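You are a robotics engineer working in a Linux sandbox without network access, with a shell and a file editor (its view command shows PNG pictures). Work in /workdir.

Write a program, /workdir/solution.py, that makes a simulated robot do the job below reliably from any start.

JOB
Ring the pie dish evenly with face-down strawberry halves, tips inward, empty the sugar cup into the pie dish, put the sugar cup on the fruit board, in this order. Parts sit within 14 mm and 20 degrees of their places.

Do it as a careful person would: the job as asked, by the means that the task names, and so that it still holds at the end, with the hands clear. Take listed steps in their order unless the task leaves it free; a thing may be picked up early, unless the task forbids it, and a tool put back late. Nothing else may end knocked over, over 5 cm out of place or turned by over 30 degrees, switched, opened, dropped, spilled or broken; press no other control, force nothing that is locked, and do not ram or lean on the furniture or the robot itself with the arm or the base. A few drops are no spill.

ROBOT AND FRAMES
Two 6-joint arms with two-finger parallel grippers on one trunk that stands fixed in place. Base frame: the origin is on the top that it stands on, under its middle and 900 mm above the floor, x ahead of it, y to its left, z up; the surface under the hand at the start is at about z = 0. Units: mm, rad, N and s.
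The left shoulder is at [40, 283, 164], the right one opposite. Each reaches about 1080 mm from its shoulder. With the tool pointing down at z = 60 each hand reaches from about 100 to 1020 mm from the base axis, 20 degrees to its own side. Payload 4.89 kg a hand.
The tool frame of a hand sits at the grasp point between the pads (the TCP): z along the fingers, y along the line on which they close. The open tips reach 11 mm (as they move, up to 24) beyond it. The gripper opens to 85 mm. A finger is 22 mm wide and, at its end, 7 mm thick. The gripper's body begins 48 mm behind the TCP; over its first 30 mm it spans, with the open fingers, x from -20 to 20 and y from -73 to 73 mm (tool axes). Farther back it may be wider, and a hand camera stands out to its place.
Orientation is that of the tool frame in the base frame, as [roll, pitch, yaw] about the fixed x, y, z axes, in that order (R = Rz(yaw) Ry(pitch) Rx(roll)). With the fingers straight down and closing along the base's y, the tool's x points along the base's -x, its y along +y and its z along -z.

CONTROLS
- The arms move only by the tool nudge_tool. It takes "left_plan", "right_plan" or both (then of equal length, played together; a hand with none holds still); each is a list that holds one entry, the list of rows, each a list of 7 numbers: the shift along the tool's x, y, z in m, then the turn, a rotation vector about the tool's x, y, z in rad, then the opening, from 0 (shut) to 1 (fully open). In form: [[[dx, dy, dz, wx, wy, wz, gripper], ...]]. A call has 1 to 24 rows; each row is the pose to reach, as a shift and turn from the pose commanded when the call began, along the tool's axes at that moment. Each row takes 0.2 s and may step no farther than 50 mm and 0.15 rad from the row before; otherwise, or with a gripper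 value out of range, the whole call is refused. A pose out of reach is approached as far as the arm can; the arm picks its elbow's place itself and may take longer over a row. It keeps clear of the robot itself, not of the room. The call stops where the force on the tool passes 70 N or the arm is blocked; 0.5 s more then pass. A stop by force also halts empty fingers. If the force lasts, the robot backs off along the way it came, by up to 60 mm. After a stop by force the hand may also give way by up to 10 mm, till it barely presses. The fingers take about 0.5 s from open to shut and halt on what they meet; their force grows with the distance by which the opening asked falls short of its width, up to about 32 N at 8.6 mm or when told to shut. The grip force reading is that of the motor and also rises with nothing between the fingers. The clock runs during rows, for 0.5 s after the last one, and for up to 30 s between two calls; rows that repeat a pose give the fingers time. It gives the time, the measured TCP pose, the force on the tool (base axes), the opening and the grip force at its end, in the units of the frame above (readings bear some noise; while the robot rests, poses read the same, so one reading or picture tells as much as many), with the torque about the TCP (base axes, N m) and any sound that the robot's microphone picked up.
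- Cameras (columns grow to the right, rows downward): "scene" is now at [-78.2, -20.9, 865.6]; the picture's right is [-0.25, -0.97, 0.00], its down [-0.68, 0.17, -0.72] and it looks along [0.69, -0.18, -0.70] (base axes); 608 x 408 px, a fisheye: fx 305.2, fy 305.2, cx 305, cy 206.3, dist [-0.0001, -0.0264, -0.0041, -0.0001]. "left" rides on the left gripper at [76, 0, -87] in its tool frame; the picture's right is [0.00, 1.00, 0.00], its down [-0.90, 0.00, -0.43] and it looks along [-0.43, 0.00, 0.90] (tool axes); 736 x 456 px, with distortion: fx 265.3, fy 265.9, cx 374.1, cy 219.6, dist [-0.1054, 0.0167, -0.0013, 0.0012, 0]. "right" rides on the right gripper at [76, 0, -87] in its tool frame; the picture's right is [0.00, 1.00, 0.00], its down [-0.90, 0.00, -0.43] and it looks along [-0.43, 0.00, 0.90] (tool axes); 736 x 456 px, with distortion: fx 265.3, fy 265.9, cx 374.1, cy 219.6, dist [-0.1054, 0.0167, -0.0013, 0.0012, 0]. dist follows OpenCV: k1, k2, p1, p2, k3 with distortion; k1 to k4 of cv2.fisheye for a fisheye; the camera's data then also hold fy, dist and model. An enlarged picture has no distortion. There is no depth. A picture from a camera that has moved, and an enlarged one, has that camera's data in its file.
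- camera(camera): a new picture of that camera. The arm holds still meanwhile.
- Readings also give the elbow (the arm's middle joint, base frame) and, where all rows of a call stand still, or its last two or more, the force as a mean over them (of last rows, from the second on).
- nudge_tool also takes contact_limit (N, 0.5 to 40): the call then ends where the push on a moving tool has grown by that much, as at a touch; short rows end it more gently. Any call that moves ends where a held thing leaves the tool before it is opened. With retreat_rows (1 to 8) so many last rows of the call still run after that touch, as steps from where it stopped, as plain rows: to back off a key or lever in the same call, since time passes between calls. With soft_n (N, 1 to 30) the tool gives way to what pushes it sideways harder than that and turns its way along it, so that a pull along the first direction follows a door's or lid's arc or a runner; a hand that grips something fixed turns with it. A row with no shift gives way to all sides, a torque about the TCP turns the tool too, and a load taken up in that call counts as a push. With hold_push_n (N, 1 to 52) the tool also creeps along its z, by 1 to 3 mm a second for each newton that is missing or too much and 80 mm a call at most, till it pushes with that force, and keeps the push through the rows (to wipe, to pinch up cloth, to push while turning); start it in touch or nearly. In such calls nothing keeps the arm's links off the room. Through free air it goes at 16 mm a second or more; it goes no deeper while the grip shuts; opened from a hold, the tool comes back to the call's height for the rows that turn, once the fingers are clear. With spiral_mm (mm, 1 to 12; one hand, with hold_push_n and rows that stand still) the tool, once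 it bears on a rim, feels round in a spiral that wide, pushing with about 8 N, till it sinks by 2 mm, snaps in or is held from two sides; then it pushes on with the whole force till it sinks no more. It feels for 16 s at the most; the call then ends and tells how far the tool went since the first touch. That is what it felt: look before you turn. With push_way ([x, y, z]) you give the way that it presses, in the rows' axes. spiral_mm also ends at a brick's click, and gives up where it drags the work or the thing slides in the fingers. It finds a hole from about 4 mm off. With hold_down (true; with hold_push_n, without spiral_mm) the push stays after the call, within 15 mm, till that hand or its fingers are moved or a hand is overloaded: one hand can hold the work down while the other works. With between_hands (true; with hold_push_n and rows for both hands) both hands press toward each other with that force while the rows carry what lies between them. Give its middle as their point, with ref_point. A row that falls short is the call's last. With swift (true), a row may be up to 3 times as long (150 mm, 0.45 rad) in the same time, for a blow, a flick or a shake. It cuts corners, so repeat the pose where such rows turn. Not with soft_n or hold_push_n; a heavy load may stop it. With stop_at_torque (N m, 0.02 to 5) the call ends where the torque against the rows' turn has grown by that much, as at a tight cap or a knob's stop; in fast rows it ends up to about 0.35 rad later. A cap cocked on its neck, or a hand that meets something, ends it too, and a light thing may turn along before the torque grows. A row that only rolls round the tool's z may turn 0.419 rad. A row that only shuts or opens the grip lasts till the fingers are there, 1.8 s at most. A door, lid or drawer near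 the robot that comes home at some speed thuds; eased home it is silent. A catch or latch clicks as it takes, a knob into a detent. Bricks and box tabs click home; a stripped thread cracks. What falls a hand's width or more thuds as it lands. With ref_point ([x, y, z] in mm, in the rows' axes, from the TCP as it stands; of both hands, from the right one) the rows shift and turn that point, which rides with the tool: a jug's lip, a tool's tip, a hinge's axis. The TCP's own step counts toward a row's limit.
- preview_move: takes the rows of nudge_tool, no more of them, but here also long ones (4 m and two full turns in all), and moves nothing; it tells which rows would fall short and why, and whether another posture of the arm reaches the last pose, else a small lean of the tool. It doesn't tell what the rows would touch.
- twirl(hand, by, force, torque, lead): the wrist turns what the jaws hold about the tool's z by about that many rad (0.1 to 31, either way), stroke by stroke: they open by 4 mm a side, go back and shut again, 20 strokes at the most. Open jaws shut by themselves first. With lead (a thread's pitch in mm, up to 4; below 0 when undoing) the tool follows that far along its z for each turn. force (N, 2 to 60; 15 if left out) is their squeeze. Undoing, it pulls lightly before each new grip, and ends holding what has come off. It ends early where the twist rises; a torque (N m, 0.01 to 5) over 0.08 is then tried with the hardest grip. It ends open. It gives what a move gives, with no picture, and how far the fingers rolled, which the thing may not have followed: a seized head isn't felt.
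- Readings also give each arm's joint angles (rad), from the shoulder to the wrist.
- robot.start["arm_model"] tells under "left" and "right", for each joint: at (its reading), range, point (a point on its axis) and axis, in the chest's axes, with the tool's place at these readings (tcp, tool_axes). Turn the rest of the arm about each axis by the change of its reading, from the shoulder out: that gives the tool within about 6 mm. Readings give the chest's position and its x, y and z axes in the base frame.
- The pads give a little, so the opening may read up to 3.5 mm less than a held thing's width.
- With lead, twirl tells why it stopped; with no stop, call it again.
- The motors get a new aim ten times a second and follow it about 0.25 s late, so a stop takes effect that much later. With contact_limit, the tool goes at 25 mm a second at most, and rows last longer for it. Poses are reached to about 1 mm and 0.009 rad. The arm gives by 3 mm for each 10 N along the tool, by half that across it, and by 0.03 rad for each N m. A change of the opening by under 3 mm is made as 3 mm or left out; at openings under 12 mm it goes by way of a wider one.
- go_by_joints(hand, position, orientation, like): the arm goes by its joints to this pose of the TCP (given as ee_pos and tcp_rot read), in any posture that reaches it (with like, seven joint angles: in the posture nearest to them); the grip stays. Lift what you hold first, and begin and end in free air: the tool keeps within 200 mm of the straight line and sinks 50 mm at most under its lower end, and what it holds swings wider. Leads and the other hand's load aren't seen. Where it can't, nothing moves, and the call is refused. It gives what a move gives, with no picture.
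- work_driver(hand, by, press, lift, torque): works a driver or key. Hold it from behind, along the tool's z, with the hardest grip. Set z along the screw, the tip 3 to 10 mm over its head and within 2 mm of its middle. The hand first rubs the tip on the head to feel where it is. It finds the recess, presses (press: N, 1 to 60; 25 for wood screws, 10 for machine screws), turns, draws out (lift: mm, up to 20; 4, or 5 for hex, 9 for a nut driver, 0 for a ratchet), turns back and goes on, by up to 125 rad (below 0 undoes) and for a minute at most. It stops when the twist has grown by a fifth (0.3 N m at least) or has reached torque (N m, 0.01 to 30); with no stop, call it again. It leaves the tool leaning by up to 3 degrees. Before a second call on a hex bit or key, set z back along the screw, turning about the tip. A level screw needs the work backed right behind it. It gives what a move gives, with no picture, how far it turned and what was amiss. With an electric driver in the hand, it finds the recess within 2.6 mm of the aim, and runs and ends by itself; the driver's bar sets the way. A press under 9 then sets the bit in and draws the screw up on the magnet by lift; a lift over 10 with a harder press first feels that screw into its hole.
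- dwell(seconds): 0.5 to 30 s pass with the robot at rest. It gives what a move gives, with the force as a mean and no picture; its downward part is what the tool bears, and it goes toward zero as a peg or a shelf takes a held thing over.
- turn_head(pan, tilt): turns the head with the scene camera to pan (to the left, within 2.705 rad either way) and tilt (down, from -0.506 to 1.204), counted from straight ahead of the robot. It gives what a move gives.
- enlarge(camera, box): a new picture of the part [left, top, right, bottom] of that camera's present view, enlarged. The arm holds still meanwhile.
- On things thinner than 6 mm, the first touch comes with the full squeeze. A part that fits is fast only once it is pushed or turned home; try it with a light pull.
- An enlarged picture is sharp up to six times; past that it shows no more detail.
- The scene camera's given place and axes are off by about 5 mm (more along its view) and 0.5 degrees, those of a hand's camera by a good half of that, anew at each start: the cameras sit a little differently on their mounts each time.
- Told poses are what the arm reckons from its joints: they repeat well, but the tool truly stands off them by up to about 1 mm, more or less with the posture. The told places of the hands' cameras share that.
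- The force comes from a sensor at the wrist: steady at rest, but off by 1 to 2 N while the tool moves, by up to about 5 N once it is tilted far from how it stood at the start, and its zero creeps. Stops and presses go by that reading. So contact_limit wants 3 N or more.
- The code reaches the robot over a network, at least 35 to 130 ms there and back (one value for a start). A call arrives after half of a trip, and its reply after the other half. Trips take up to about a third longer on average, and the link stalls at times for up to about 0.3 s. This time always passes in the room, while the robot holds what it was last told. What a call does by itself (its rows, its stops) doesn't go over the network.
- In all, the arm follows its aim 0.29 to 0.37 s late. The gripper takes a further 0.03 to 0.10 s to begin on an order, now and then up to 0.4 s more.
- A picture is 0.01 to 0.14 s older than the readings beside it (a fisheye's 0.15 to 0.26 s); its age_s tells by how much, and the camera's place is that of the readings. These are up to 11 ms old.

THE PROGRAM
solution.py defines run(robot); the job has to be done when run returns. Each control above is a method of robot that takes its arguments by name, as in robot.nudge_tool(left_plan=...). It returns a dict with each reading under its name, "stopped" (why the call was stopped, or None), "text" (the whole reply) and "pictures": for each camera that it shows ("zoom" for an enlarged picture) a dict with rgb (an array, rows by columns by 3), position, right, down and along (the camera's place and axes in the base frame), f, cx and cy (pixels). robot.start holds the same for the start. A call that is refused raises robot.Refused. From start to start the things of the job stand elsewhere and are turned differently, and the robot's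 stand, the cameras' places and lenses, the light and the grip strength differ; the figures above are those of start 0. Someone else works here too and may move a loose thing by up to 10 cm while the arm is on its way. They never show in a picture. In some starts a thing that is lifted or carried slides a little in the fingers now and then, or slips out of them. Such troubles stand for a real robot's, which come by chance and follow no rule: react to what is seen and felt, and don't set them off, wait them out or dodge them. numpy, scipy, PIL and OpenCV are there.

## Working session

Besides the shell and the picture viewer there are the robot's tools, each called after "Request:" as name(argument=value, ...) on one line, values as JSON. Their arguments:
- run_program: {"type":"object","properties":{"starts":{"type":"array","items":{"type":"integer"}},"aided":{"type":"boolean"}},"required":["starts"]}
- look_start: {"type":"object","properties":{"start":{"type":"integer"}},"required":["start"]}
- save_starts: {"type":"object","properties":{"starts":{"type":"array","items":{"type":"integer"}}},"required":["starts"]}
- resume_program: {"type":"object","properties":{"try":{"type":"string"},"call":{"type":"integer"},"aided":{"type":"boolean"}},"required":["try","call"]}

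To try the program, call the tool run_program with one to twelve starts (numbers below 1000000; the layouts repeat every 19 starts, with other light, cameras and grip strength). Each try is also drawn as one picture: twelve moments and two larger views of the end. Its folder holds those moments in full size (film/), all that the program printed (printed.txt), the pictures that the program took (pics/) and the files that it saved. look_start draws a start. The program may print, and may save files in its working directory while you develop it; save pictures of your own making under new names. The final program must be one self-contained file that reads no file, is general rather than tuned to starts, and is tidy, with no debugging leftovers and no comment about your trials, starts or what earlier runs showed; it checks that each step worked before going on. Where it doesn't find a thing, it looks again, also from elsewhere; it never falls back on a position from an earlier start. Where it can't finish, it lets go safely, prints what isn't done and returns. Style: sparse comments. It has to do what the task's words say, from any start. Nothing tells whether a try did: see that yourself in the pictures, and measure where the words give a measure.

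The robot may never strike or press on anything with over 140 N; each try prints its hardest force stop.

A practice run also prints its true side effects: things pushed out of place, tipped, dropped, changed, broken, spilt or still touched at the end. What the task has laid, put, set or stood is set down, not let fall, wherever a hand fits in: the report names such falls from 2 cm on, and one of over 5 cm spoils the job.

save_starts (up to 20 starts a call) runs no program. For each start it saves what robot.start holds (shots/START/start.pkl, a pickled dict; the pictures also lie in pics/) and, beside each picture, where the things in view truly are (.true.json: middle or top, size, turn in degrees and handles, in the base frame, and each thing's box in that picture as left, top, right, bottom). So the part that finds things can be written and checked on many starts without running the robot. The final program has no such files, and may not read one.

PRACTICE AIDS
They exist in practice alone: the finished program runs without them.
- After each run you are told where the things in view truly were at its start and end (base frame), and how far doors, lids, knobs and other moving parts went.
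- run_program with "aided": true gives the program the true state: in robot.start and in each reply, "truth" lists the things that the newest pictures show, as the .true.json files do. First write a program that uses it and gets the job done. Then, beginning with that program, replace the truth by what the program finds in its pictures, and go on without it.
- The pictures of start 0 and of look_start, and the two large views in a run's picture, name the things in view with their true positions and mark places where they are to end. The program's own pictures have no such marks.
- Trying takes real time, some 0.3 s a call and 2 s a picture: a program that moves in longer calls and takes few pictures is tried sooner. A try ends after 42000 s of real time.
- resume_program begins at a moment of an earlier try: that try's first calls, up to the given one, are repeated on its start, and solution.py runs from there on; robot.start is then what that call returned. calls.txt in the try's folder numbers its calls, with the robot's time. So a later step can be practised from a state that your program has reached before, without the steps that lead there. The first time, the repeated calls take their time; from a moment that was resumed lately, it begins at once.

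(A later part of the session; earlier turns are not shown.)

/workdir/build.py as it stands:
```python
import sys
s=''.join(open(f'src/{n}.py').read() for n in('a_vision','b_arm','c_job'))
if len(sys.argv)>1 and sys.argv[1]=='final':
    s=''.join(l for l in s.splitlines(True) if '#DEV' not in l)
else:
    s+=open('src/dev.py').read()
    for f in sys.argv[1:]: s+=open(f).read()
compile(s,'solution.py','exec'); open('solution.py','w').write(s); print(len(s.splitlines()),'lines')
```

```bash
cd /workdir && cat src/b_arm.py src/dev.py
```

```text
# ---------------------------------------------------------------- arms

FULL_GAP = 85.0
CAMERA_OUT, CAMERA_BACK = 76.0, 87.0
TRAVEL_Z, LOOK_Z, PARK_Z = 100.0, 185.0, 320.0


def tips(gap):
    """How far the fingertips reach beyond the TCP."""
    return np.interp(gap, [0, 20, 38, 50, 60, 85], [24.3, 24.3, 23.2, 21.2, 19.1, 11.5])


def tool_axes(yaw, lean=0.0):
    """At yaw 0 the hand camera is on the robot's side; a lean swings the fingers toward the camera."""
    return Rotation.from_euler("ZY", [yaw, lean + np.pi]).as_matrix()


@lru_cache
def hand_shape(gap):
    """Points on the pads, their backs, the knuckles, the body and the camera, in tool axes."""
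    edges = [(11, 0, 0, 38), (11, 7, 0, 38), (7.5, 13.5, 7, 44), (14, 0, 45, 58), (14, 33, 45, 58)]
    fingers = [(x, side * (gap / 2 + out), tips(gap) - up) for wide, out, low, high in edges
               for up in np.arange(low, high, 4) for x in (-wide, 0, wide) for side in (-1, 1)]
    corners = [(-20, 20, -50), (20, 20, -50), (-54, 13, -82), (-54, 13, -122), (64, 13, -92), (87, 13, -82),
               (98, 13, -106), (-12, 68, -75), (12, 68, -75)]
    return np.array(fingers + [(x, side * y, z) for x, y, z in corners for side in (-1, 1)])


def hand_at(xy, z, yaw, lean, gap):
    return np.r_[xy, z] + hand_shape(gap) @ tool_axes(yaw, lean).T


class Arm:
    def __init__(self, robot, side):
        self.robot, self.side = robot, side
        self.base = np.array(robot.start["arm_model"][side]["point"][0][:2])
        self.outward = np.sign(self.base[1])
        self.mount, self.calibrated = np.zeros(6), False
        self.asked_gap = FULL_GAP
        self.read(robot.start)

    def read(self, reply):
        self.pos = np.array(reply[self.side + "_ee_pos"], float)
        self.axes = Rotation.from_euler("xyz", reply[self.side + "_tcp_rot"]).as_matrix()
        self.gap, self.squeeze = reply[self.side + "_finger_gap"], reply[self.side + "_grasp_force"]
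        self.xy, self.z = self.pos[:2], self.pos[2]
        self.lean = np.arctan2(self.axes[2, 0], -self.axes[2, 2])
        self.yaw = bearing(self.axes[:, 1]) - np.pi / 2

    def heading(self, xy):
        """Direction of the arm's plane when its wrist is over xy."""
        return bearing(xy - self.base) + self.outward * np.arcsin(min(134 / dist(xy, self.base), 1))

    def reaches(self, xy, z, yaw, lean=0.0):
        axes = tool_axes(yaw, lean)
        wrist = np.r_[xy, z] - 242 * axes[:, 2]
        heading = self.heading(wrist[:2])
        link = np.cross(axes[:, 2], np.r_[unit(heading + np.pi / 2), 0])
        if dist(link) < 0.25:
            return False
        link /= dist(link)
        forearm_end = wrist - 100 * link
        span = np.hypot((forearm_end[:2] - self.base) @ unit(heading), forearm_end[2] - 164)
        return 200 < span < 800 and forearm_end[2] > 135 and -link @ axes[:, 0] > np.cos(2.85)

    def unwound(self, xy, yaw):
        heading = self.heading(xy)
        return heading + wrap(yaw - heading)

    def play(self, poses, **options):
        rows = [[*(self.axes.T @ (pos - self.pos) / 1000), *Rotation.from_matrix(self.axes.T @ axes).as_rotvec(),
                 gap / FULL_GAP] for pos, axes, gap in poses]
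        reply = self.robot.nudge_tool(**{self.side + "_plan": [np.array(rows).tolist()]}, **options)
        self.read(reply)
        if reply["stopped"]: log("stopped", self.pos, reply["stopped"][:110])  #DEV
        return not reply["stopped"]

    def go(self, xy=None, z=None, yaw=None, lean=None, gap=None, step=40.0, turn=0.13, touch=None):
        """Moves in a straight line; false if it was stopped on the way."""
        xy, z = self.xy if xy is None else xy, self.z if z is None else z
        goal = np.r_[xy, z, self.unwound(xy, self.yaw if yaw is None else yaw), self.lean if lean is None else lean]
        self.asked_gap = self.asked_gap if gap is None else gap
        options = {"contact_limit": touch} if touch else {}
        for _ in range(6):
            here = np.r_[self.pos, self.unwound(self.xy, self.yaw), self.lean]
            count = int(max(dist(goal[:3], here[:3]) / step, dist(goal[3:], here[3:]) / turn)) + 1
            way = np.linspace(here, goal, count + 1)[1:25]
            if not self.play([(p[:3], tool_axes(*p[3:]), self.asked_gap) for p in way], **options):
                return False
            if count <= 24:
                return True
        return False

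    def grip(self, *gaps):
        """Drives the fingers through these openings and lets them settle."""
        self.asked_gap = gaps[-1]
        self.play([(self.pos, self.axes, gap) for gap in gaps for _ in range(2)])

    def travel(self, xy, z, yaw, lean=0.0, gap=None):
        """Goes there with an empty hand, over everything on the counter."""
        if self.z < TRAVEL_Z - 5 and dist(xy, self.xy) > 25:
            self.go(z=TRAVEL_Z)
        if z < TRAVEL_Z - 5 and dist(xy, self.xy) > 25:
            self.go(xy, TRAVEL_Z, yaw, lean, gap)
        return self.go(xy, z, yaw, lean, gap)

    def park(self):
        spot = self.base + [380, 90 * self.outward]
        if dist(self.xy, spot) > 20:
            if self.z < LOOK_Z - 10:
                self.go(self.xy + 25 * unit(bearing(self.base - self.xy)) * (self.z > 60), LOOK_Z)
            self.go(spot, PARK_Z, 0.0, 0.0)

    def vantage(self, xy, z, yaws=None):
        """A hand pose at height z whose camera looks down on xy, or None."""
        ahead = CAMERA_OUT - 0.17 * (z + CAMERA_BACK)
        options = [(abs(aside) + 8 * abs(wrap(yaw - self.yaw)),
                    xy + ahead * unit(yaw) + aside * unit(yaw + np.pi / 2), yaw)
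                   for yaw in (circle(16) if yaws is None else yaws) for aside in np.linspace(-0.8, 0.8, 9) * z]
        for _, spot, yaw in sorted(options, key=lambda option: option[0]):
            if self.reaches(spot, z, yaw):
                return spot, z, yaw
        return None

    def look(self, xy=None, z=0.0, radius=0.0):
        """A picture; enlarged on the disc round xy if one is given."""
        if xy is not None:
            lens = View(self.robot.start["pictures"][self.side], np.zeros(6))
            lens.told_origin = self.pos + self.axes @ [CAMERA_OUT, 0, -CAMERA_BACK]
            lens.told_axes = lens.told_axes @ self.start_axes() @ self.axes.T
            ring = lens.pixels(xy + radius * COMPASS.T, z)
            low, high = np.clip(ring.min(0), 0, lens.size), np.clip(ring.max(0), 0, lens.size)
            if np.all(high - low > 40):
                reply = self.robot.enlarge(camera=self.side, box=[int(v) for v in (*low, *high)])
                return View(reply["pictures"]["zoom"], self.mount)
        return View(self.robot.camera(camera=self.side)["pictures"][self.side], self.mount)

    def start_axes(self):
        return Rotation.from_euler("xyz", self.robot.start[self.side + "_tcp_rot"]).as_matrix()


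import pickle, time
np.set_printoptions(precision=1, suppress=True, linewidth=200)
DEV = dict(tag='', rec=None, lines=[])
def tag(t): DEV['tag'] = t
def fmt(a):
    if isinstance(a, (float, np.floating)): return f'{a:.3g}' if abs(a) < 1 else f'{a:.1f}'
    if isinstance(a, (list, tuple)): return '(' + ' '.join(map(fmt, a)) + ')'
    return str(a)
def log(*a):
    r = DEV['rec']
    if r is None: return
    with open('log.txt', 'a') as f: f.write(f"{r.last['t']:6.1f} c{r.calls} p{r.n-1} " + ' '.join(map(fmt, a)) + '\n')
def check(name, xy, half=None):
    r = DEV['rec']
    if r is None: return
    T = [t for t in (r.truth or []) if t['name'] == name]
    if not T:
        log('   =', name, np.array(xy), *([np.degrees(half.tip), 'z', half.z, 'fit', half.misfit] if half else [])); return
    t = min(T, key=lambda t: dist(t['centre'][:2], xy))
    log('   ?', name, np.array(xy), 'err', xy - t['centre'][:2], *([np.degrees(wrap(half.tip - np.radians(t['yaw'] + 90 + 180 * (t['tilt'] > 150)))), 'UP' * half.face_up, 'tilt', t['tilt'], 'z', half.z, 'fit', half.misfit] if half else []))
class Rec:
    def __init__(s, robot):
        s.r = robot; s.start = robot.start; s.Refused = robot.Refused; s.last = robot.start; s.n = 0; s.calls = 0
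        s.truth = robot.start.get('truth'); s.known = {}; DEV['rec'] = s; s.mounts = {}
    def __getattr__(s, name):
        f = getattr(s.r, name)
        def call(**kw):
            out = f(**kw); s.calls += 1
            if 'left_ee_pos' in out: s.last = out
            if 'sound' in out.get('text', '') or 'thud' in out.get('text', ''): log('SOUND', [l for l in out['text'].split('\n') if 'sound' in l or 'thud' in l])
            if out.get('pictures'):
                s.truth = out.get('truth')
                for t in s.truth or []:
                    if t['name'] in ('pie dish', 'fruit board', 'sugar cup'):
                        o = s.known.get(t['name'])
                        if o is not None and dist(o, t['centre']) > 1.5: log('MOVED', t['name'], o, t['centre'], t['tilt'])
                        s.known[t['name']] = t['centre']
                for t in s.truth or []:
                    if t['name'] == 'strawberry half' and t['tilt'] > 6 and tuple(t['centre']) not in s.known: s.known[tuple(t['centre'])] = 1; log('TILTED', t['centre'], t['tilt'], t['yaw'])
            for c, p in out.get('pictures', {}).items():
                q = {k: v for k, v in p.items() if k != 'rgb'}
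                cv2.imwrite(f"p{s.n:03d}_{DEV['tag']}.png", p['rgb'][..., ::-1])
                pickle.dump(dict(pic=q, cam=kw.get('camera'), zoom=c == 'zoom', truth=out.get('truth'), read={k: v for k, v in s.last.items() if k not in ('pictures', 'truth', 'text')}), open(f"p{s.n:03d}_{DEV['tag']}.pkl", 'wb')); s.n += 1
            return out
        return call
```

```bash
cd /workdir && cat src/a_vision.py
```

```text
"""Ring the pie dish with strawberry halves, pour the sugar in, stand the cup on the fruit board."""
from collections import namedtuple
from functools import lru_cache
from itertools import product

import cv2
import numpy as np
from scipy.optimize import least_squares, linear_sum_assignment
from scipy.spatial.transform import Rotation

# Sizes of the things, in mm.
DISH_R, DISH_H, FLOOR_R, FLOOR_Z = 101.0, 40.0, 80.0, 5.0
BOARD_SIZE, BOARD_Z = np.array([260.0, 170.0]), 12.0
CUP_R, CUP_H = 22.5, 34.0
# Radius of a half along its axis, from the cut end to the tip.
PROFILE = [(-21.8, 13.9), (-19.8, 16.3), (-16.3, 17.5), (-11.2, 18.1), (-5.1, 17.5), (2.0, 15.8),
           (9.2, 12.7), (14.2, 9.8), (18.3, 6.7), (20.8, 3.6), (21.8, 1.8)]
FACE_DOWN = np.array([[s, r * np.cos(a), r * np.sin(a)] for s, r in PROFILE for a in np.linspace(0, np.pi, 11)])
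# On its back a half rests with the tip a little down.
FACE_UP = Rotation.from_euler("y", 0.19).apply(FACE_DOWN * [1, 1, -1]) + [1.5, 0, 16.2]
# Standing on its cut end, with the face toward +x.
ON_END = FACE_DOWN[:, ::-1] * [-1, 1, 1] + [0, 0, PROFILE[-1][0]]
GOOD_FIT = 1.3

Blob = namedtuple("Blob", "rays face_up")
Half = namedtuple("Half", "xy tip z misfit face_up on_end", defaults=[False])
Board = namedtuple("Board", "xy turn")


def unit(angle):
    return np.stack([np.cos(angle), np.sin(angle)], -1)


def wrap(angle):
    return (angle + np.pi) % (2 * np.pi) - np.pi


def dist(a, b=0.0):
    return np.linalg.norm(np.subtract(a, b), axis=-1)


def bearing(v):
    return np.arctan2(v[1], v[0])


def circle(n):
    return np.arange(n) * 2 * np.pi / n


def blur(image, sigma):
    return cv2.GaussianBlur(image, (0, 0), sigma)


COMPASS = unit(circle(32)).T


# ---------------------------------------------------------------- pictures

class Grid:
    """A level patch of the room as an image: rows along x, columns along y."""

    def __init__(self, centre, reach, step):
        reach = np.broadcast_to(reach, 2)
        self.step, self.corner = step, np.asarray(centre) - reach
        self.shape = tuple((2 * reach / step).astype(int) + 1)
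        self.xy = self.corner + step * np.stack(np.indices(self.shape), -1)

    def shifted(self, image, offset):
        """The image's value at every grid point plus the offset."""
        move = np.float32([[1, 0, -offset[1] / self.step], [0, 1, -offset[0] / self.step]])
        return cv2.warpAffine(image, move, self.shape[::-1])

    def sample(self, image, xy):
        at = ((xy - self.corner) / self.step).astype(np.float32).reshape(-1, np.shape(xy)[-2], 2)
        return cv2.remap(image, at[..., 1], at[..., 0], cv2.INTER_LINEAR).reshape(np.shape(xy)[:-1])

    def peaks(self, score, count, apart):
        score, found = score.copy(), []
        for _ in range(count):
            at = np.unravel_index(score.argmax(), self.shape)
            found.append((self.xy[at], float(score[at])))
            score[dist(self.xy, self.xy[at]) < apart] = -np.inf
        return found


class View:
    """A hand camera's picture; `mount` is that camera's shift and turn off its told place."""

    def __init__(self, picture, mount):
        self.rgb = picture["rgb"].astype(np.float32)
        self.focal = np.array([picture["f"], picture.get("fy", picture["f"])])
        self.middle = np.array([picture["cx"], picture["cy"]])
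        self.lens = np.array(picture.get("dist", np.zeros(5)), float)
        self.told_origin = np.array(picture["position"], float)
        self.told_axes = np.array([picture[k] for k in ("right", "down", "along")], float)
        self.size = np.array(self.rgb.shape[1::-1])
        self.mount = mount

    def pose(self):
        turn = Rotation.from_rotvec(self.mount[3:]).as_matrix()
        return self.told_origin + self.mount[:3] @ self.told_axes, turn.T @ self.told_axes

    def pixels(self, xy, z):
        origin, axes = self.pose()
        v = (xy - origin[:2]) @ axes[:, :2].T + (z - origin[2]) * axes[:, 2]
        x, y = np.moveaxis(np.clip(v[..., :2] / np.maximum(v[..., 2:], 1e-3), -3, 3), -1, 0)
        k1, k2, p1, p2, k3 = self.lens
        r = x * x + y * y
        radial = 1 + r * (k1 + r * (k2 + r * k3))
        bent = np.stack([x * radial + 2 * p1 * x * y + p2 * (r + 2 * x * x),
                         y * radial + 2 * p2 * x * y + p1 * (r + 2 * y * y)], -1)
        return np.where(r[..., None] < 5, bent * self.focal + self.middle, -100.0)

    def rays(self, pixels):
        bent = ((pixels - self.middle) / self.focal).reshape(-1, 1, 2)
        flat = cv2.undistortPointsIter(bent, np.eye(3), self.lens, None, None, (cv2.TERM_CRITERIA_COUNT, 30, 0))
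        return np.c_[flat[:, 0], np.ones(len(flat))]

    def cast(self, rays, z):
        origin, axes = self.pose()
        way = rays @ axes
        return origin[:2] + way[:, :2] * (z - origin[2]) / np.minimum(way[:, 2:], -1e-3)

    def plan(self, grid, z):
        """The level z seen from straight above, and where the picture covers it."""
        at = self.pixels(grid.xy, z).astype(np.float32)
        coarser = np.median(dist(at[1:], at[:-1]))
        source = blur(self.rgb, 0.4 * coarser) if coarser > 1.3 else self.rgb
        image = cv2.remap(source, at[..., 0], at[..., 1], cv2.INTER_LINEAR, borderMode=cv2.BORDER_REPLICATE)
        return image, np.all((at > 1) & (at < self.size - 2), -1)


def colourfulness(image):
    return (image.max(-1) - image.min(-1)) / (image.max(-1) + 20)


# ---------------------------------------------------------------- halves

def cut_at_necks(contour):
    """Parts the contour of things that touch into one for each."""
    points = contour[::len(contour) // 120 + 1].astype(float)
    along = np.r_[0, np.cumsum(dist(points, np.roll(points, -1, 0)))]
    arc = np.abs(along[:-1, None] - along[:-1])
    arc = np.minimum(arc, along[-1] - arc)
    neck = (dist(points[:, None], points) + 0.04 * along[-1]) / (arc + 1e-6)
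    neck[arc < 60] = 1
    if neck.min() > 0.46:
        return [contour]
    i, k = np.sort(np.unravel_index(neck.argmin(), neck.shape)) * (len(contour) // 120 + 1)
    return cut_at_necks(contour[i:k + 1]) + cut_at_necks(np.r_[contour[k:], contour[:i + 1]])


def shows_cut_face(image, contour):
    """Whether the red thing in this contour has the pale core of a cut face."""
    def colours(sizes):
        at = np.int32(contour.mean(0) + np.multiply.outer(sizes, contour - contour.mean(0))).reshape(-1, 2)
        return image[at[:, 1], at[:, 0]]

    red, green, _ = np.median(colours(np.linspace(0.62, 0.9, 5)), 0)
    core = np.percentile(colours(0.35 * np.linspace(0.1, 1, 6) ** 0.5)[:, 1], 20)
    return bool(core > np.clip(0.53 * red, 1.2 * green, 1.6 * green))


def fruit_colour(image):
    """How red each pixel is, and whether that is red enough for a strawberry."""
    red, green, blue = np.moveaxis(image, -1, 0)
    redness = red - np.maximum(green, blue) - np.maximum(green - blue, 0)
    return redness, redness > 0.1 * (red + green) + 4


def red_blobs(view):
    """The red things in a picture, with their convex outlines as rays."""
    image = cv2.resize(blur(view.rgb, 0.8), None, fx=2, fy=2)
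    redness, fruity = fruit_colour(image)
    core = cv2.morphologyEx(fruity.astype(np.uint8), cv2.MORPH_OPEN, np.ones((3, 3)))
    fringe = redness > 0.33 * cv2.dilate(redness * core, np.ones((11, 11))) + 1
    mask = cv2.morphologyEx(core | cv2.dilate(core, np.ones((7, 7))) & fringe, cv2.MORPH_OPEN, np.ones((3, 3)))
    blobs = []
    for contour in cv2.findContours(mask, cv2.RETR_EXTERNAL, cv2.CHAIN_APPROX_NONE)[0]:
        size = np.ptp(view.cast(view.rays(cv2.convexHull(contour)[:, 0] / 2), 15.0) @ COMPASS, axis=0).max()
        for part in cut_at_necks(contour[:, 0]) if size > 52 else [contour[:, 0]]:
            hull = cv2.convexHull(part)[:, 0]
            if cv2.contourArea(part) > 250 and hull.min() > 2 and np.all(hull < 2 * view.size - 4):
                blobs.append(Blob(view.rays((hull + 0.5) / 2 - 0.5), shows_cut_face(image, part)))
    return blobs


def outline_error(view, seen, xy, tip, z, shape=FACE_DOWN):
    """By how much the seen outline sticks out of a half's, in every direction."""
    origin = view.pose()[0]
    flat = xy + shape[:, :2] @ [unit(tip), unit(tip + np.pi / 2)]
    shadow = origin[:2] + (flat - origin[:2]) * (origin[2] - z) / (origin[2] - z - shape[:, 2:])
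    error = (seen @ COMPASS).max(0) - (shadow @ COMPASS).max(0)
    return error - np.clip(error.mean(), -2.0, 1.5)


def fit_shape(view, seen, z, shape):
    def error(pose):
        return outline_error(view, seen, pose[:2], pose[2], z, shape)

    def centred(tip):
        pose = np.r_[seen.mean(0), tip]
        for _ in range(2):
            pose[:2] += 1.8 * (COMPASS * error(pose)).mean(1)
        return pose

    fit = least_squares(error, min(map(centred, circle(18)), key=lambda pose: (error(pose) ** 2).sum()))
    return fit.x[:2], wrap(fit.x[2]), z, np.sqrt((fit.fun ** 2).mean())


def fit_half(view, blob, z):
    """The pose of a half on the level z; only one that lies flat gets a misfit under GOOD_FIT."""
    seen = view.cast(blob.rays, z)
    lying = Half(*fit_shape(view, seen, z, FACE_UP if blob.face_up else FACE_DOWN), blob.face_up)
    if lying.misfit > GOOD_FIT:
        *pose, misfit = fit_shape(view, seen, z, ON_END)
        if misfit < 0.9:
            return Half(*pose, GOOD_FIT + misfit, False, True)
    return lying


# ---------------------------------------------------------------- rims

def line_strength(grey, angle, width, length):
    """Response to a thin dark line that runs across the direction `angle`; sizes in pixels."""
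    span = np.arange(-int(2 * length), int(2 * length) + 1)
    rows, cols = np.meshgrid(span, span, indexing="ij")
    across = (rows * np.cos(angle) + cols * np.sin(angle)) / width
    along = (cols * np.cos(angle) - rows * np.sin(angle)) / length
    bell = np.exp(-0.5 * (across ** 2 + along ** 2))
    kernel = bell * (across ** 2 - (bell * across ** 2).sum() / bell.sum())
    return cv2.filter2D(grey, -1, (kernel / bell.sum()).astype(np.float32))


def rim_votes(view, grid, radius, z, width):
    """For every grid point: the summed evidence of a rim round it, and the share of that rim in view."""
    image, seen = view.plan(grid, z)
    grey = np.log(image.mean(-1) + 8)
    seen = seen.astype(np.float32)
    angles = circle(48)[:24]
    lines = np.array([line_strength(grey, a, width / grid.step, (0.6 * radius ** 0.5 + 1) / grid.step) ** 2
                      for a in angles])
    busy = blur(lines.mean(0), 2 * width / grid.step)
    lines = np.sqrt(np.minimum(lines / (busy + (np.median(busy[seen > 0]) if seen.any() else 1.0) + 1e-9), 6))
    coloured = 0.7 * (colourfulness(image) > 0.38).astype(np.float32)
    votes, cover = np.zeros((2, *grid.shape), np.float32)
    for k, angle in enumerate(angles):
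        line = blur(lines[k] - lines[(k + 12) % 24] - coloured, width / grid.step) * seen
        for way in (unit(angle), -unit(angle)):
            votes += grid.shifted(line, radius * way) / 48
            cover += grid.shifted(seen, radius * way) / 48
    return votes, cover


def find_rims(views, centre, reach, radius, z, step, count=1):
    """The likeliest middles of a level rim within reach of a point, with their scores."""
    grid = Grid(centre, np.add(reach, radius + 12), step)
    votes, cover = np.sum([rim_votes(view, grid, radius, z, 1.2 * step) for view in views], 0)
    score = blur(votes, 1.0) / np.maximum(cover, 0.7)
    score[np.any(np.abs(grid.xy - centre) > reach, -1)] = -np.inf
    return grid.peaks(score, count, 25)


def steel_look(views, xy, z):
    """How much a spot looks like the inside of a steel cup: darker than its surroundings, and colourless."""
    grid = Grid(xy, 46, 2.0)
    off = dist(grid.xy, xy)
    for view in sorted(views, key=lambda view: dist(view.told_origin[:2], xy)):
        image, seen = view.plan(grid, z)
        if seen[off < CUP_R].all():
            grey = np.log(image.mean(-1) + 8)
            darker = np.median(grey[off > CUP_R + 8]) - np.median(grey[off < CUP_R - 3])
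            return min(darker, 0.5) - 3 * (colourfulness(image) > 0.38).mean()
    return -1.0


def graininess(view, centre, z):
    """Relative contrast of grain-sized texture on the floor of the cup."""
    grid = Grid(centre, 18, 0.3)
    grey = np.log(view.plan(grid, z)[0].mean(-1) + 8)
    return float(np.abs(blur(grey, 1.5) - blur(grey, 4))[dist(grid.xy, centre) < 11].mean())


# ---------------------------------------------------------------- board

def board_edge(turn):
    """Points along the board's edges about its middle, and their inward normals."""
    points, normals = [], []
    for k in range(4):
        out, along = unit(turn + k * np.pi / 2), unit(turn + (k + 1) * np.pi / 2)
        depth, length = np.roll(BOARD_SIZE, k) / 2
        for s in np.arange(15 - length, length - 14, 5):
            points.append(depth * out + s * along)
            normals.append(-out)
    return np.array(points), np.array(normals)


def find_board(view, centre, reach, turns=circle(90)[:45]):
    """The pale rectangle of the board's size near a point: its pose, and how well its edges show."""
    grid = Grid(centre, reach + 170, 1.5)
    image, seen = view.plan(grid, BOARD_Z)
    hand = cv2.dilate((image.max(-1) < 0.25 * np.percentile(view.rgb, 80)).astype(np.uint8), np.ones((5, 5)))
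    seen = (seen & (hand == 0)).astype(np.float32)
    pale = np.log(image[..., :2].min(-1) + 8)
    plain = seen * (colourfulness(image) < 0.38)

    def best(sigma, places, turns, count):
        change = sigma * np.array(np.gradient(blur(pale, sigma)))
        slope = change / (np.hypot(*change) + 0.018) * plain
        table = []
        for turn in turns:
            points, normals = board_edge(turn)
            points = places.xy.reshape(-1, 1, 2) + points
            total = sum(grid.sample(slope[i], points) @ normals[:, i] for i in (0, 1))
            table.append(total / np.maximum(grid.sample(seen, points).sum(1) + 10, 0.45 * len(normals)))
        table = np.reshape(table, (-1, *places.shape))
        return [(Board(xy, turns[table[:, dist(places.xy, xy) == 0].argmax()]), score)
                for xy, score in places.peaks(table.max(0), count, 20)]

    return max((best(1.2, Grid(rough.xy, 8, 0.5), rough.turn + np.radians(np.arange(-4, 4.1, 0.5)), 1)[0]
                for rough, _ in best(3.5, Grid(centre, reach, 5.0), turns, 3)), key=lambda found: found[1])


def off_board(board, xy):
    """How far a point lies outside the board; below zero inside."""
    local = (xy - board.xy) @ np.array([unit(board.turn), unit(board.turn + np.pi / 2)]).T
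    return (np.abs(local) - BOARD_SIZE / 2).max(-1)


def calibrate(mount, sightings, halves):
    """Fits a camera's mount to sightings (view, rays, index) of face-down halves from several sides."""
    def errors(p):
        mount[:] = p[:6]
        poses = p[6:].reshape(-1, 3)
        parts = [outline_error(view, view.cast(rays, halves[k].z), poses[k, :2], poses[k, 2], halves[k].z)
                 for view, rays, k in sightings]
        return np.concatenate(parts + [p[:3] / 3, p[3:6] / 0.004])

    guess = np.concatenate([mount] + [[*half.xy, half.tip] for half in halves])
    fit = least_squares(errors, guess, loss="soft_l1", f_scale=0.5, x_scale="jac", max_nfev=20)
    return float(np.sqrt((errors(fit.x) ** 2).mean()))
```

```bash
cd /workdir && sed -n 296,506p src/c_job.py
```

```text
            else:
                free.append((xy, tip))
        return free, misplaced

    def ring_phases(self):
        """The phase that the halves in the dish have set, or else a choice of phases."""
        angles = np.array([bearing(half.xy - self.dish) for half in self.inside])
        if len(angles):
            phase = min(angles, key=lambda angle: len(self.sort_ring(angle)[0]))
            off = wrap((angles - phase) * self.count) / self.count
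            phase += off[np.abs(off) < 0.12].mean()
            if len(self.sort_ring(phase)[0]) < self.count:
                return [phase]
        return circle(8) / self.count

    def way_to_carry(self, half, xy, tip):
        """The handiest (effort, arm, flip) to take a half to a place; flip 0 has the camera on the tip's side."""
        ways = [(1000.0, None, 0.0)]
        for arm in self.arms:
            for flip in (0.0, np.pi):
                ends = [(grip_point(*end), end[1] + np.pi + flip) for end in ((half.xy, half.tip), (xy, tip))]
                if all(arm.reaches(spot, TRAVEL_Z, yaw) for spot, yaw in ends):
                    swing = abs(arm.unwound(*ends[0]) - arm.unwound(*ends[1]))
                    stretch = max(dist(spot, arm.base) for spot, _ in ends)
                    effort = swing + max(stretch - 800, 0) / 30 + 2 * (arm is not self.arm) + 1.5 * (flip > 0)
                    ways.append((effort, arm, flip))
        return min(ways, key=lambda way: way[0])

    def match(self, phase, ready):
        """Matches loose halves to free places; gives the whole effort, a ready half to go first and its place."""
        free, misplaced = self.sort_ring(phase)
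        loose = misplaced + self.outside
        effort = np.array([[self.way_to_carry(half, *place)[0] for place in free] for half in loose])
        for i, half in enumerate(loose):
            for k, (xy, _) in enumerate(free):
                if any(other is not half and dist(other.xy, xy) < 50 for other in misplaced):
                    effort[i, k] += 100
        pairs = list(zip(*linear_sum_assignment(effort)))
        first = [(i, k) for i, k in pairs if any(loose[i] is half for half in ready)]
        if not first:
            return np.inf, ready[0], None
        i, k = min(first, key=lambda pair: effort[pair] + dist(loose[pair[0]].xy, free[pair[1]][0]) / 80)
        return sum(effort[pair] for pair in pairs), loose[i], free[k] if effort[i, k] < 100 else None

    def spot_on_board(self, half):
        """A free place on the board near the dish; for a face-up half, if may be, one where it can be turned."""
        arm, others = self.nearest_arm(self.board.xy), self.neighbours(half)
        spots = Grid(self.board.xy, 132, 12).xy.reshape(-1, 2)
        spots = [xy for xy in spots[np.argsort(dist(spots, self.dish))] if off_board(self.board, xy) < -30
                 and dist(xy, half.xy) > 20 and all(dist(xy, other.xy) > 52 for other in others)]
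        for xy in spots if half.face_up else []:
            for tip in -arm.outward * np.pi / 2 + np.radians([0, 30, -30]):
                if (off_board(self.board, xy) < -45 and self.way_to_carry(half, xy, tip)[1] and all(
                        self.can_turn(arm, Half(xy + 6 * way, tip, BOARD_Z, 0.0, True), others)
                        for way in unit(circle(4)))):
                    return xy, tip
        for xy in spots:
            for tip in half.tip + circle(6):
                if self.grip_room(Half(xy, tip, BOARD_Z, 0.0, False), others) > 6 and self.way_to_carry(half, xy, tip)[1]:
                    return xy, tip
        raise GiveUp("a strawberry half is out of reach")

    def slide_goals(self, half):
        """(Cost, goal) of the slides that may free a half for the fingers; the cost is below zero if they do."""
        others = self.neighbours(half)
        at_first = min(self.room(rim_of(half), half.z, others), 0)
        for way in unit(circle(36)):
            cost = 3.0 * sum(dist(xy, half.xy) < 15 and way @ tried > 0.9 for xy, tried in self.slides)
            for length in (9, 14, 20, 28, *range(36, 140, 10)):
                moved = half._replace(xy=half.xy + length * way)
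                cost += max(at_first - 1.5 - self.room(rim_of(moved), half.z, others), 0) ** 2 / 2
                if cost > 40 or (half.z == BOARD_Z and off_board(self.board, moved.xy) > -10):
                    break
                astray = max(abs(self.aside(moved.xy) + 25) - 85, 0) / 4 * (half.z == 0)
                room = self.grip_room(moved, others)
                yield cost + astray + length / 40 - min(room, 10) / 2 + 6 * (room < 2.5), moved.xy

    def slide_hold(self, half, goal, height):
        """The best (arm, xy, z, yaw, gap) to slide a half: under the fingertips, or loosely between the fingers."""
        move, holds = goal - half.xy, []
        if height == PRESS_HEIGHT:
            middle, gap, turns, others = grip_point(half.xy, half.tip), SLIDE_GAP, circle(8), []
        else:
            reach = (rim_of(half)[:, :2] - half.xy) @ move / dist(move)
            middle = half.xy + (reach.min() + reach.max()) / 2 * move / dist(move)
            gap, turns, others = round(np.ptp(reach) + 7), circle(2), self.neighbours(half)
        for turn, shift in product(turns, (0, -4, 4, -8, 8)):
            yaw = bearing(move) + np.pi / 2 + turn
            xy, z = middle + shift * unit(yaw), half.z + height + tips(gap)
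            room = min(self.room(hand_at(xy + share * move, z, yaw, 0.0, gap), half.z, others)
                       for share in np.linspace(0, 1, 6))
            for arm in self.arms:
                if room > 1 and arm.reaches(xy, TRAVEL_Z, yaw) and arm.reaches(xy + move, TRAVEL_Z, yaw):
                    effort = 0.3 * (arm is not self.arm) + 0.05 * abs(wrap(yaw - arm.heading(xy)))
                    holds.append((2 * abs(np.sin(turn)) + abs(shift) / 4 - min(room, 4) + effort, arm, xy, z, yaw, gap))
        return min(holds, key=lambda hold: hold[0])[1:] if holds else None

    def best_slide(self, halves):
        """The (cost, half, goal, hold) that best frees one of these; only a face-down half follows the fingertips."""
        plans = [(cost + extra[half.face_up or half.on_end], half, goal, height)
                 for half in halves for cost, goal in self.slide_goals(half)
                 for height, extra in ((PRESS_HEIGHT, (0, 6)), (3.5, (5, 0)), (8, (6, 0.5)), (13.5, (9, 3.5)))]
        for cost, half, goal, height in sorted(plans, key=lambda plan: plan[0])[:500]:
            hold = self.slide_hold(half, goal, height)
            if hold:
                return cost, half, goal, hold
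        return np.inf, halves[0], None, None

    def lay_ring(self):
        """Looks, makes one move and looks again, till every place of the ring is taken."""
        searches = 0
        for _ in range(10 * self.count):
            self.look_into_dish()
            phases = self.ring_phases()
            free, misplaced = self.sort_ring(phases[0])
            if not free:
                return
            if self.missing():
                self.look_at_board()
            if self.missing():
                self.find_strays(searches)
                searches = searches + 1 if self.missing() else 0
            if misplaced or self.outside:
                self.make_move(phases, misplaced or self.outside)
            elif searches > 3:
                raise GiveUp("a strawberry half is missing")
        raise GiveUp("the halves would not stay in their places")

    def make_move(self, phases, loose):
        free = [half for half in loose if self.can_grip(half)]
        ready = [half for half in free if not half.face_up]
        if ready:
            _, half, place = min((self.match(phase, ready) for phase in phases), key=lambda plan: plan[0])
            return self.move_half(half, place or self.spot_on_board(half))
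        for half in free + [half for half in loose if half.on_end and self.untried(half)]:
            for arm in self.arms:
                if self.can_turn(arm, half, self.neighbours(half)):
                    return self.turn_over(arm, half)
        if free:
            return self.move_half(free[0], self.spot_on_board(free[0]))
        cost, half, goal, hold = self.best_slide(loose)
        in_the_way = [other for other in self.inside if dist(other.xy, half.xy) < 58 and self.can_grip(other)]
        if cost > 0 and in_the_way and half.z == FLOOR_Z:
            other = min(in_the_way, key=lambda other: self.grip_room(half, [other]))
            return self.move_half(other, self.spot_on_board(other))
        if hold is None:
            raise GiveUp("a strawberry half lies where the fingers cannot get at it")
        log("slide", half.xy, "->", goal, "cost", cost, "gap", hold[-1], "h", hold[2] - half.z - tips(hold[-1]), "up" * half.face_up)  #DEV
        return self.slide_half(half, goal, *hold)

    # ------------------------------------------------------------ handling halves

    def begin_on(self, arm, half):
        if not arm.calibrated:
            self.calibrate(arm, min(self.inside, self.outside, key=lambda halves: len(halves) < 3 or min(
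                dist(other.xy, arm.base) for other in halves) / 2000))
        self.outside = [other for other in self.outside if other is not half]
        self.use(arm)

    def slide_half(self, half, goal, arm, xy, z, yaw, gap):
        """Draws a half over its ground, where the fingers have no room to grip it."""
        self.begin_on(arm, half)
        way, length = unit(bearing(goal - half.xy)), dist(goal, half.xy) + 3.5
        self.slides.append((half.xy, way))
        self.slipped_at = goal
        arm.travel(xy, TRAVEL_Z, yaw, gap=gap)
        if gap == SLIDE_GAP:
            if arm.go(xy, z + 34, yaw, 0.0, step=5, touch=3):
                arm.go(xy, z - 6, yaw, 0.0, step=1.2, touch=3)
            log("pressed", arm.z - z)  #DEV
            arm.play([(arm.pos + np.r_[along * way, 0], arm.axes, gap)
                      for along in np.linspace(0, length, min(int(length / 4.5) + 2, 25))[1:]], hold_push_n=2)
        elif arm.go(xy, half.z + tips(gap) + 45, yaw, 0.0, step=5, touch=3) and arm.go(xy, z, yaw, step=2, touch=3):
            arm.go(xy + length * way, z, yaw, 0.0, step=4, touch=3)
            arm.go(arm.xy - 2.5 * way)
        arm.go(z=TRAVEL_Z, step=15)

    def turn_over(self, arm, half):
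        """Takes a half with the hand laid back, turns it till it leans toward its face and lets it down."""
        self.begin_on(arm, half)
        log("turn", arm.side, half.xy)  #DEV
        half = half if half.on_end else self.hover(arm, half, 0.0, OPEN_GAP)
        if half is not None:
            (xy, z, yaw, lean), end = turning_poses(half)
            arm.travel(xy, z + 42, yaw, lean, OPEN_GAP)
            if arm.go(xy, z, yaw, lean, step=4, touch=3) and self.squeeze_lightly(arm, half):
                arm.go(z=end[1] + 18, step=10)
                arm.go(end[0], end[1] + 18, *end[2:], turn=0.1)
                arm.go(*end, step=1.2, touch=3)
                log("turned", arm.z - end[1], arm.squeeze)  #DEV
            else:
                self.failed_grips.append(half.xy)
            arm.grip(OPEN_GAP)
        arm.go(z=TRAVEL_Z, step=15)

    def move_half(self, half, place):
        _, arm, flip = self.way_to_carry(half, *place)
        log("move", arm.side, half.xy, "->", place[0], "flip", flip, "up" * half.face_up)  #DEV
        self.begin_on(arm, half)
        half = self.take_half(arm, half, flip)
        if half is not None:
            lift = arm.z - half.z
            arm.go(z=CARRY_Z, step=15)
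            for spot, insist in ((place, False), ((half.xy, half.tip), True)):
                if not self.holds_half(arm) or self.lay_half(arm, spot, flip, lift, insist):
                    break
            if arm.asked_gap < RELEASE_GAP:
                log("SLIPPED", arm.pos)  #DEV
                self.slipped_at = arm.xy
                arm.grip(RELEASE_GAP)
        arm.go(z=TRAVEL_Z, step=20)
```

```bash
cd /workdir && cat drop.py; cat exp19_tail.py; cat gs.py; cat judge.py; ls runs | tail -12; grep -n "NOGRIP" -B12 -A12 runs/042_start117/log.txt | cut -c1-220 | head -80
```

```text
# practice only: lets halves fall at awkward places
DROPS = dict(left=3, rng=None)
_lay = Job.lay_half
def lay_half(self, arm, place, flip, lift, insist=False):
    if DROPS['rng'] is None: DROPS['rng'] = np.random.default_rng(int(abs(self.robot.start['pictures']['left']['f'] * 1000)) + SEED)
    rng = DROPS['rng']
    if not DROPS['left'] or rng.random() > 0.5 or self.level_at(place[0]) != FLOOR_Z or self.level_at(arm.xy) == FLOOR_Z:
        return _lay(self, arm, place, flip, lift, insist)
    DROPS['left'] -= 1
    xy, yaw = grip_point(*place), place[1] + np.pi + flip
    a = np.r_[arm.xy, arm.unwound(arm.xy, arm.yaw)]; b = np.r_[xy, arm.unwound(xy, yaw)]
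    path = np.linspace(a, b, 200); kind = rng.choice(KINDS)
    d = dist(path[:, :2], self.dish)
    ok = dict(rim=np.abs(d - 101) < 22, dish=(d < 80), edge=np.abs(off_board(self.board, path[:, :2])) < 14, any=d > 0)[kind]
    k = rng.choice(np.nonzero(ok)[0]) if ok.any() else 100
    n = int(max(dist(a[:2], b[:2]) / 30, abs(a[2] - b[2]) / 0.13)) + 1
    rows = np.linspace(a, b, n + 1); i = min(max(int(round(k / 199 * n)), 1), n)
    rows = (rows + (path[k] - rows[i]))[max(i - 12, 0):i + 3]
    arm.go(rows[0][:2], CARRY_Z, rows[0][2], 0.0, step=30)
    arm.play([(np.r_[p[:2], CARRY_Z], tool_axes(p[2]), HOLD_GAP if j < min(i, 12) - 1 else 41) for j, p in enumerate(rows[1:])])
    arm.play([(arm.pos, arm.axes, 41)] * 2)
    log('DROP', kind, path[k][:2], 'd', d[k]); arm.squeeze = 0
    return False
Job.lay_half = lay_half
_lay_ring = Job.lay_ring
def work(self):
    yield 'ring'
    self.first_look(); self.calibrate(self.arm, self.outside); self.lay_ring(); log('RING DONE')
Job.work = work
SEED = 2; KINDS = ['rim', 'dish', 'dish', 'edge', 'any']

def run(robot):
    robot=Rec(robot); job=Job(robot); arms=job.arms
    T=[t for t in robot.start['truth'] if t['name']=='strawberry half']
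    mid=np.mean([t['centre'][:2] for t in T],0)
    arm=min(arms,key=lambda a:dist(a.base,mid)); job.use(arm)
    rng=np.random.default_rng(int(abs(mid[0]*7))+SEED)
    for t in T:
        xy=np.array(t['centre'][:2],float); tip=np.radians(t['yaw']+90)
        yaw=min((tip,tip+np.pi),key=lambda y:abs(wrap(y-arm.heading(xy))))
        p=xy-7.5*unit(tip)
        arm.travel(p,70,yaw,gap=47)
        for k in range(N):
            y=yaw+rng.uniform(-.04,.04); q=p+rng.uniform(-1,1)*unit(tip)+rng.uniform(-1,1)*unit(tip+np.pi/2)
            ground=12+tips(47)
            if not arm.go(q,ground+4+rng.uniform(-.5,.5),y,0.0,gap=47,step=5,touch=3): break
            arm.go(q,ground-4,y,0.0,step=1.5,touch=3)
            z=arm.z-tips(47)+tips(34)+0.7
            arm.go(q,z,y,0.0)
            if not job.squeeze_lightly(arm,Half(xy,tip,12,0,False)): break
            ok=arm.go(q,CARRY_Z,y,0.0,step=15); f=[arm.squeeze]
            if not job.holds_half(arm): log('NOT LIFTED'); continue
            ok=arm.go(q+[-30,-100*arm.outward],CARRY_Z,y+rng.choice([-1,1])*1.0,0.0,step=30); f+=[arm.squeeze]
            ok=ok and arm.go(q,CARRY_Z,y,0.0,step=30); f+=[arm.squeeze]
            log('carried',f)
            pass
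            if not job.holds_half(arm): log('LOST'); break
            arm.go(q,z+0.5,y,0.0,step=10); arm.grip(47)
            p=q-((q-p)@unit(tip))*unit(tip)
        arm.grip(47); arm.go(z=70)
N=5; SEED=1
import glob,re,sys,numpy as np
rows=[]
for d in sorted(glob.glob(f'runs/{sys.argv[1]}_start*')):
    L=open(d+'/log.txt').read().split('\n'); cur=None; n=0
    for l in L:
        w=l.split()
        if ' grip ' in l: cur=dict(d=d[9:],gap=float(w[4]),f=float(w[5]),n=int(w[7]),asked=float(w[-1].split('/')[0]),c=None,t=w[0]); rows.append(cur); n+=1
        if 'carried' in l: cur['c']=[float(x) for x in re.findall(r'[\d.]+',l.split('carried')[1])]
        if re.search('NOT LIFTED|LOST|NOGRIP|left the tool|SLIPPED',l): print(cur,l[16:110])
    print(d,n)
print('grips',len(rows),'mean attempts',np.mean([r['n'] for r in rows]),'asked',np.percentile([r['asked'] for r in rows],[0,2,10,50,100]))
C=np.array([r['c'] for r in rows if r['c']])
if len(C): print(np.percentile(C.mean(1),[0,5,10,25,50,75,100]))
import sys,glob,pickle,numpy as np
for d in sorted(glob.glob(f'runs/{sys.argv[1]}_start*'),key=lambda d:int(d.split('start')[1])):
    f=sorted(glob.glob(d+'/p*_*.pkl'))[-1]; T=pickle.load(open(f,'rb'))['truth'] or []
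    D=[t for t in T if t['name']=='pie dish']
    if not D: print(d,'no dish in the last picture'); continue
    H=[t for t in T if t['name']=='strawberry half']; v=np.array([t['centre'][:2] for t in H])-D[0]['centre'][:2]
    a=np.arctan2(v[:,1],v[:,0]); ph=np.angle(np.exp(7j*a).mean())/7; pl=ph+np.round((a-ph)*7/2/np.pi)*2*np.pi/7
    e=np.linalg.norm(v-53*np.c_[np.cos(pl),np.sin(pl)],axis=1); t=np.degrees(np.angle(np.exp(1j*(np.radians([h['yaw']+90 for h in H])-pl-np.pi))))
    print(d[5:],len(H),f'err {e.max():.1f} ang {np.abs(t).max():.1f} tilt',max(h['tilt'] for h in H))
041_start101
041_start108
041_start117
041_start18
041_start3
041_start7
042_start101
042_start105
042_start108
042_start117
042_start5
042_start7
1-   9.4 c5 p-1 stopped [587.9 263.4  33.1] stopped in row 6 (left hand): the force on the tool changed by as much as was asked; the commanded pose now li
2-  19.5 c11 p-1 grip 35.2 1.1 n 5 35.35/1.3 35.23/0.1 35.11/0.7 35.09/0.2 35.07/1.1
3-  25.4 c14 p-1 carried (1.0 0.8 0.6)
4-  30.4 c17 p-1 stopped [588.2 263.9  41.8] stopped in row 2 (left hand): the force on the tool changed by as much as was asked; the commanded pose now li
5-  39.6 c24 p-1 stopped [597.9 205.7  34.2] stopped in row 6 (left hand): the force on the tool changed by as much as was asked; the commanded pose now li
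6:  87.2 c50 p-1 NOGRIP 35.35/0.1 35.23/0.2 35.11/0.1 34.99/0.0 34.87/0.2 34.75/0.0 34.63/0.0 34.51/0.0 34.39/0.1 34.27/0.1 34.15/0.0 34.03/0.0 33.91/0.2 33.79/0.1 33.67/0.0 33.55/0.0 33.43/0.1 33.31/0.0 33.19/0.0 33.07/
7-  96.3 c57 p-1 stopped [606.1 145.6  33. ] stopped in row 6 (left hand): the force on the tool changed by as much as was asked; the commanded pose now li
8- 100.3 c60 p-1 grip 35.5 1.2 n 2 35.35/1.2 35.23/1.2
9- 101.6 c62 p-1 TILTED (592.0 279.0 27.0) 25 -54.0
10- 101.6 c62 p0 holds? 0.4 (1.0 1.0)
11- 106.3 c64 p0 carried (0.4 0.8 0.9)
12- 111.8 c68 p0 stopped [605.7 145.3  33.1] stopped in row 6 (left hand): the force on the tool changed by as much as was asked; the commanded pose now li
13- 115.9 c71 p0 grip 35.2 1.9 n 2 35.35/0.4 35.23/1.9
14- 121.7 c74 p0 carried (1.9 1.1 1.6)
15- 126.9 c78 p0 stopped [605.9 145.9  33. ] stopped in row 6 (left hand): the force on the tool changed by as much as was asked; the commanded pose now li
16- 134.4 c83 p0 grip 35.5 1.7 n 4 35.35/1.7 35.23/0.9 35.21/0.7 35.19/1.7
17- 140.3 c86 p0 carried (2.2 1.5 1.5)
18- 145.7 c90 p0 stopped [605.1 145.9  33. ] stopped in row 6 (left hand): the force on the tool changed by as much as was asked; the commanded pose now li
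```

```bash
cd /workdir && python3 build.py
```

```text
1328 lines
```

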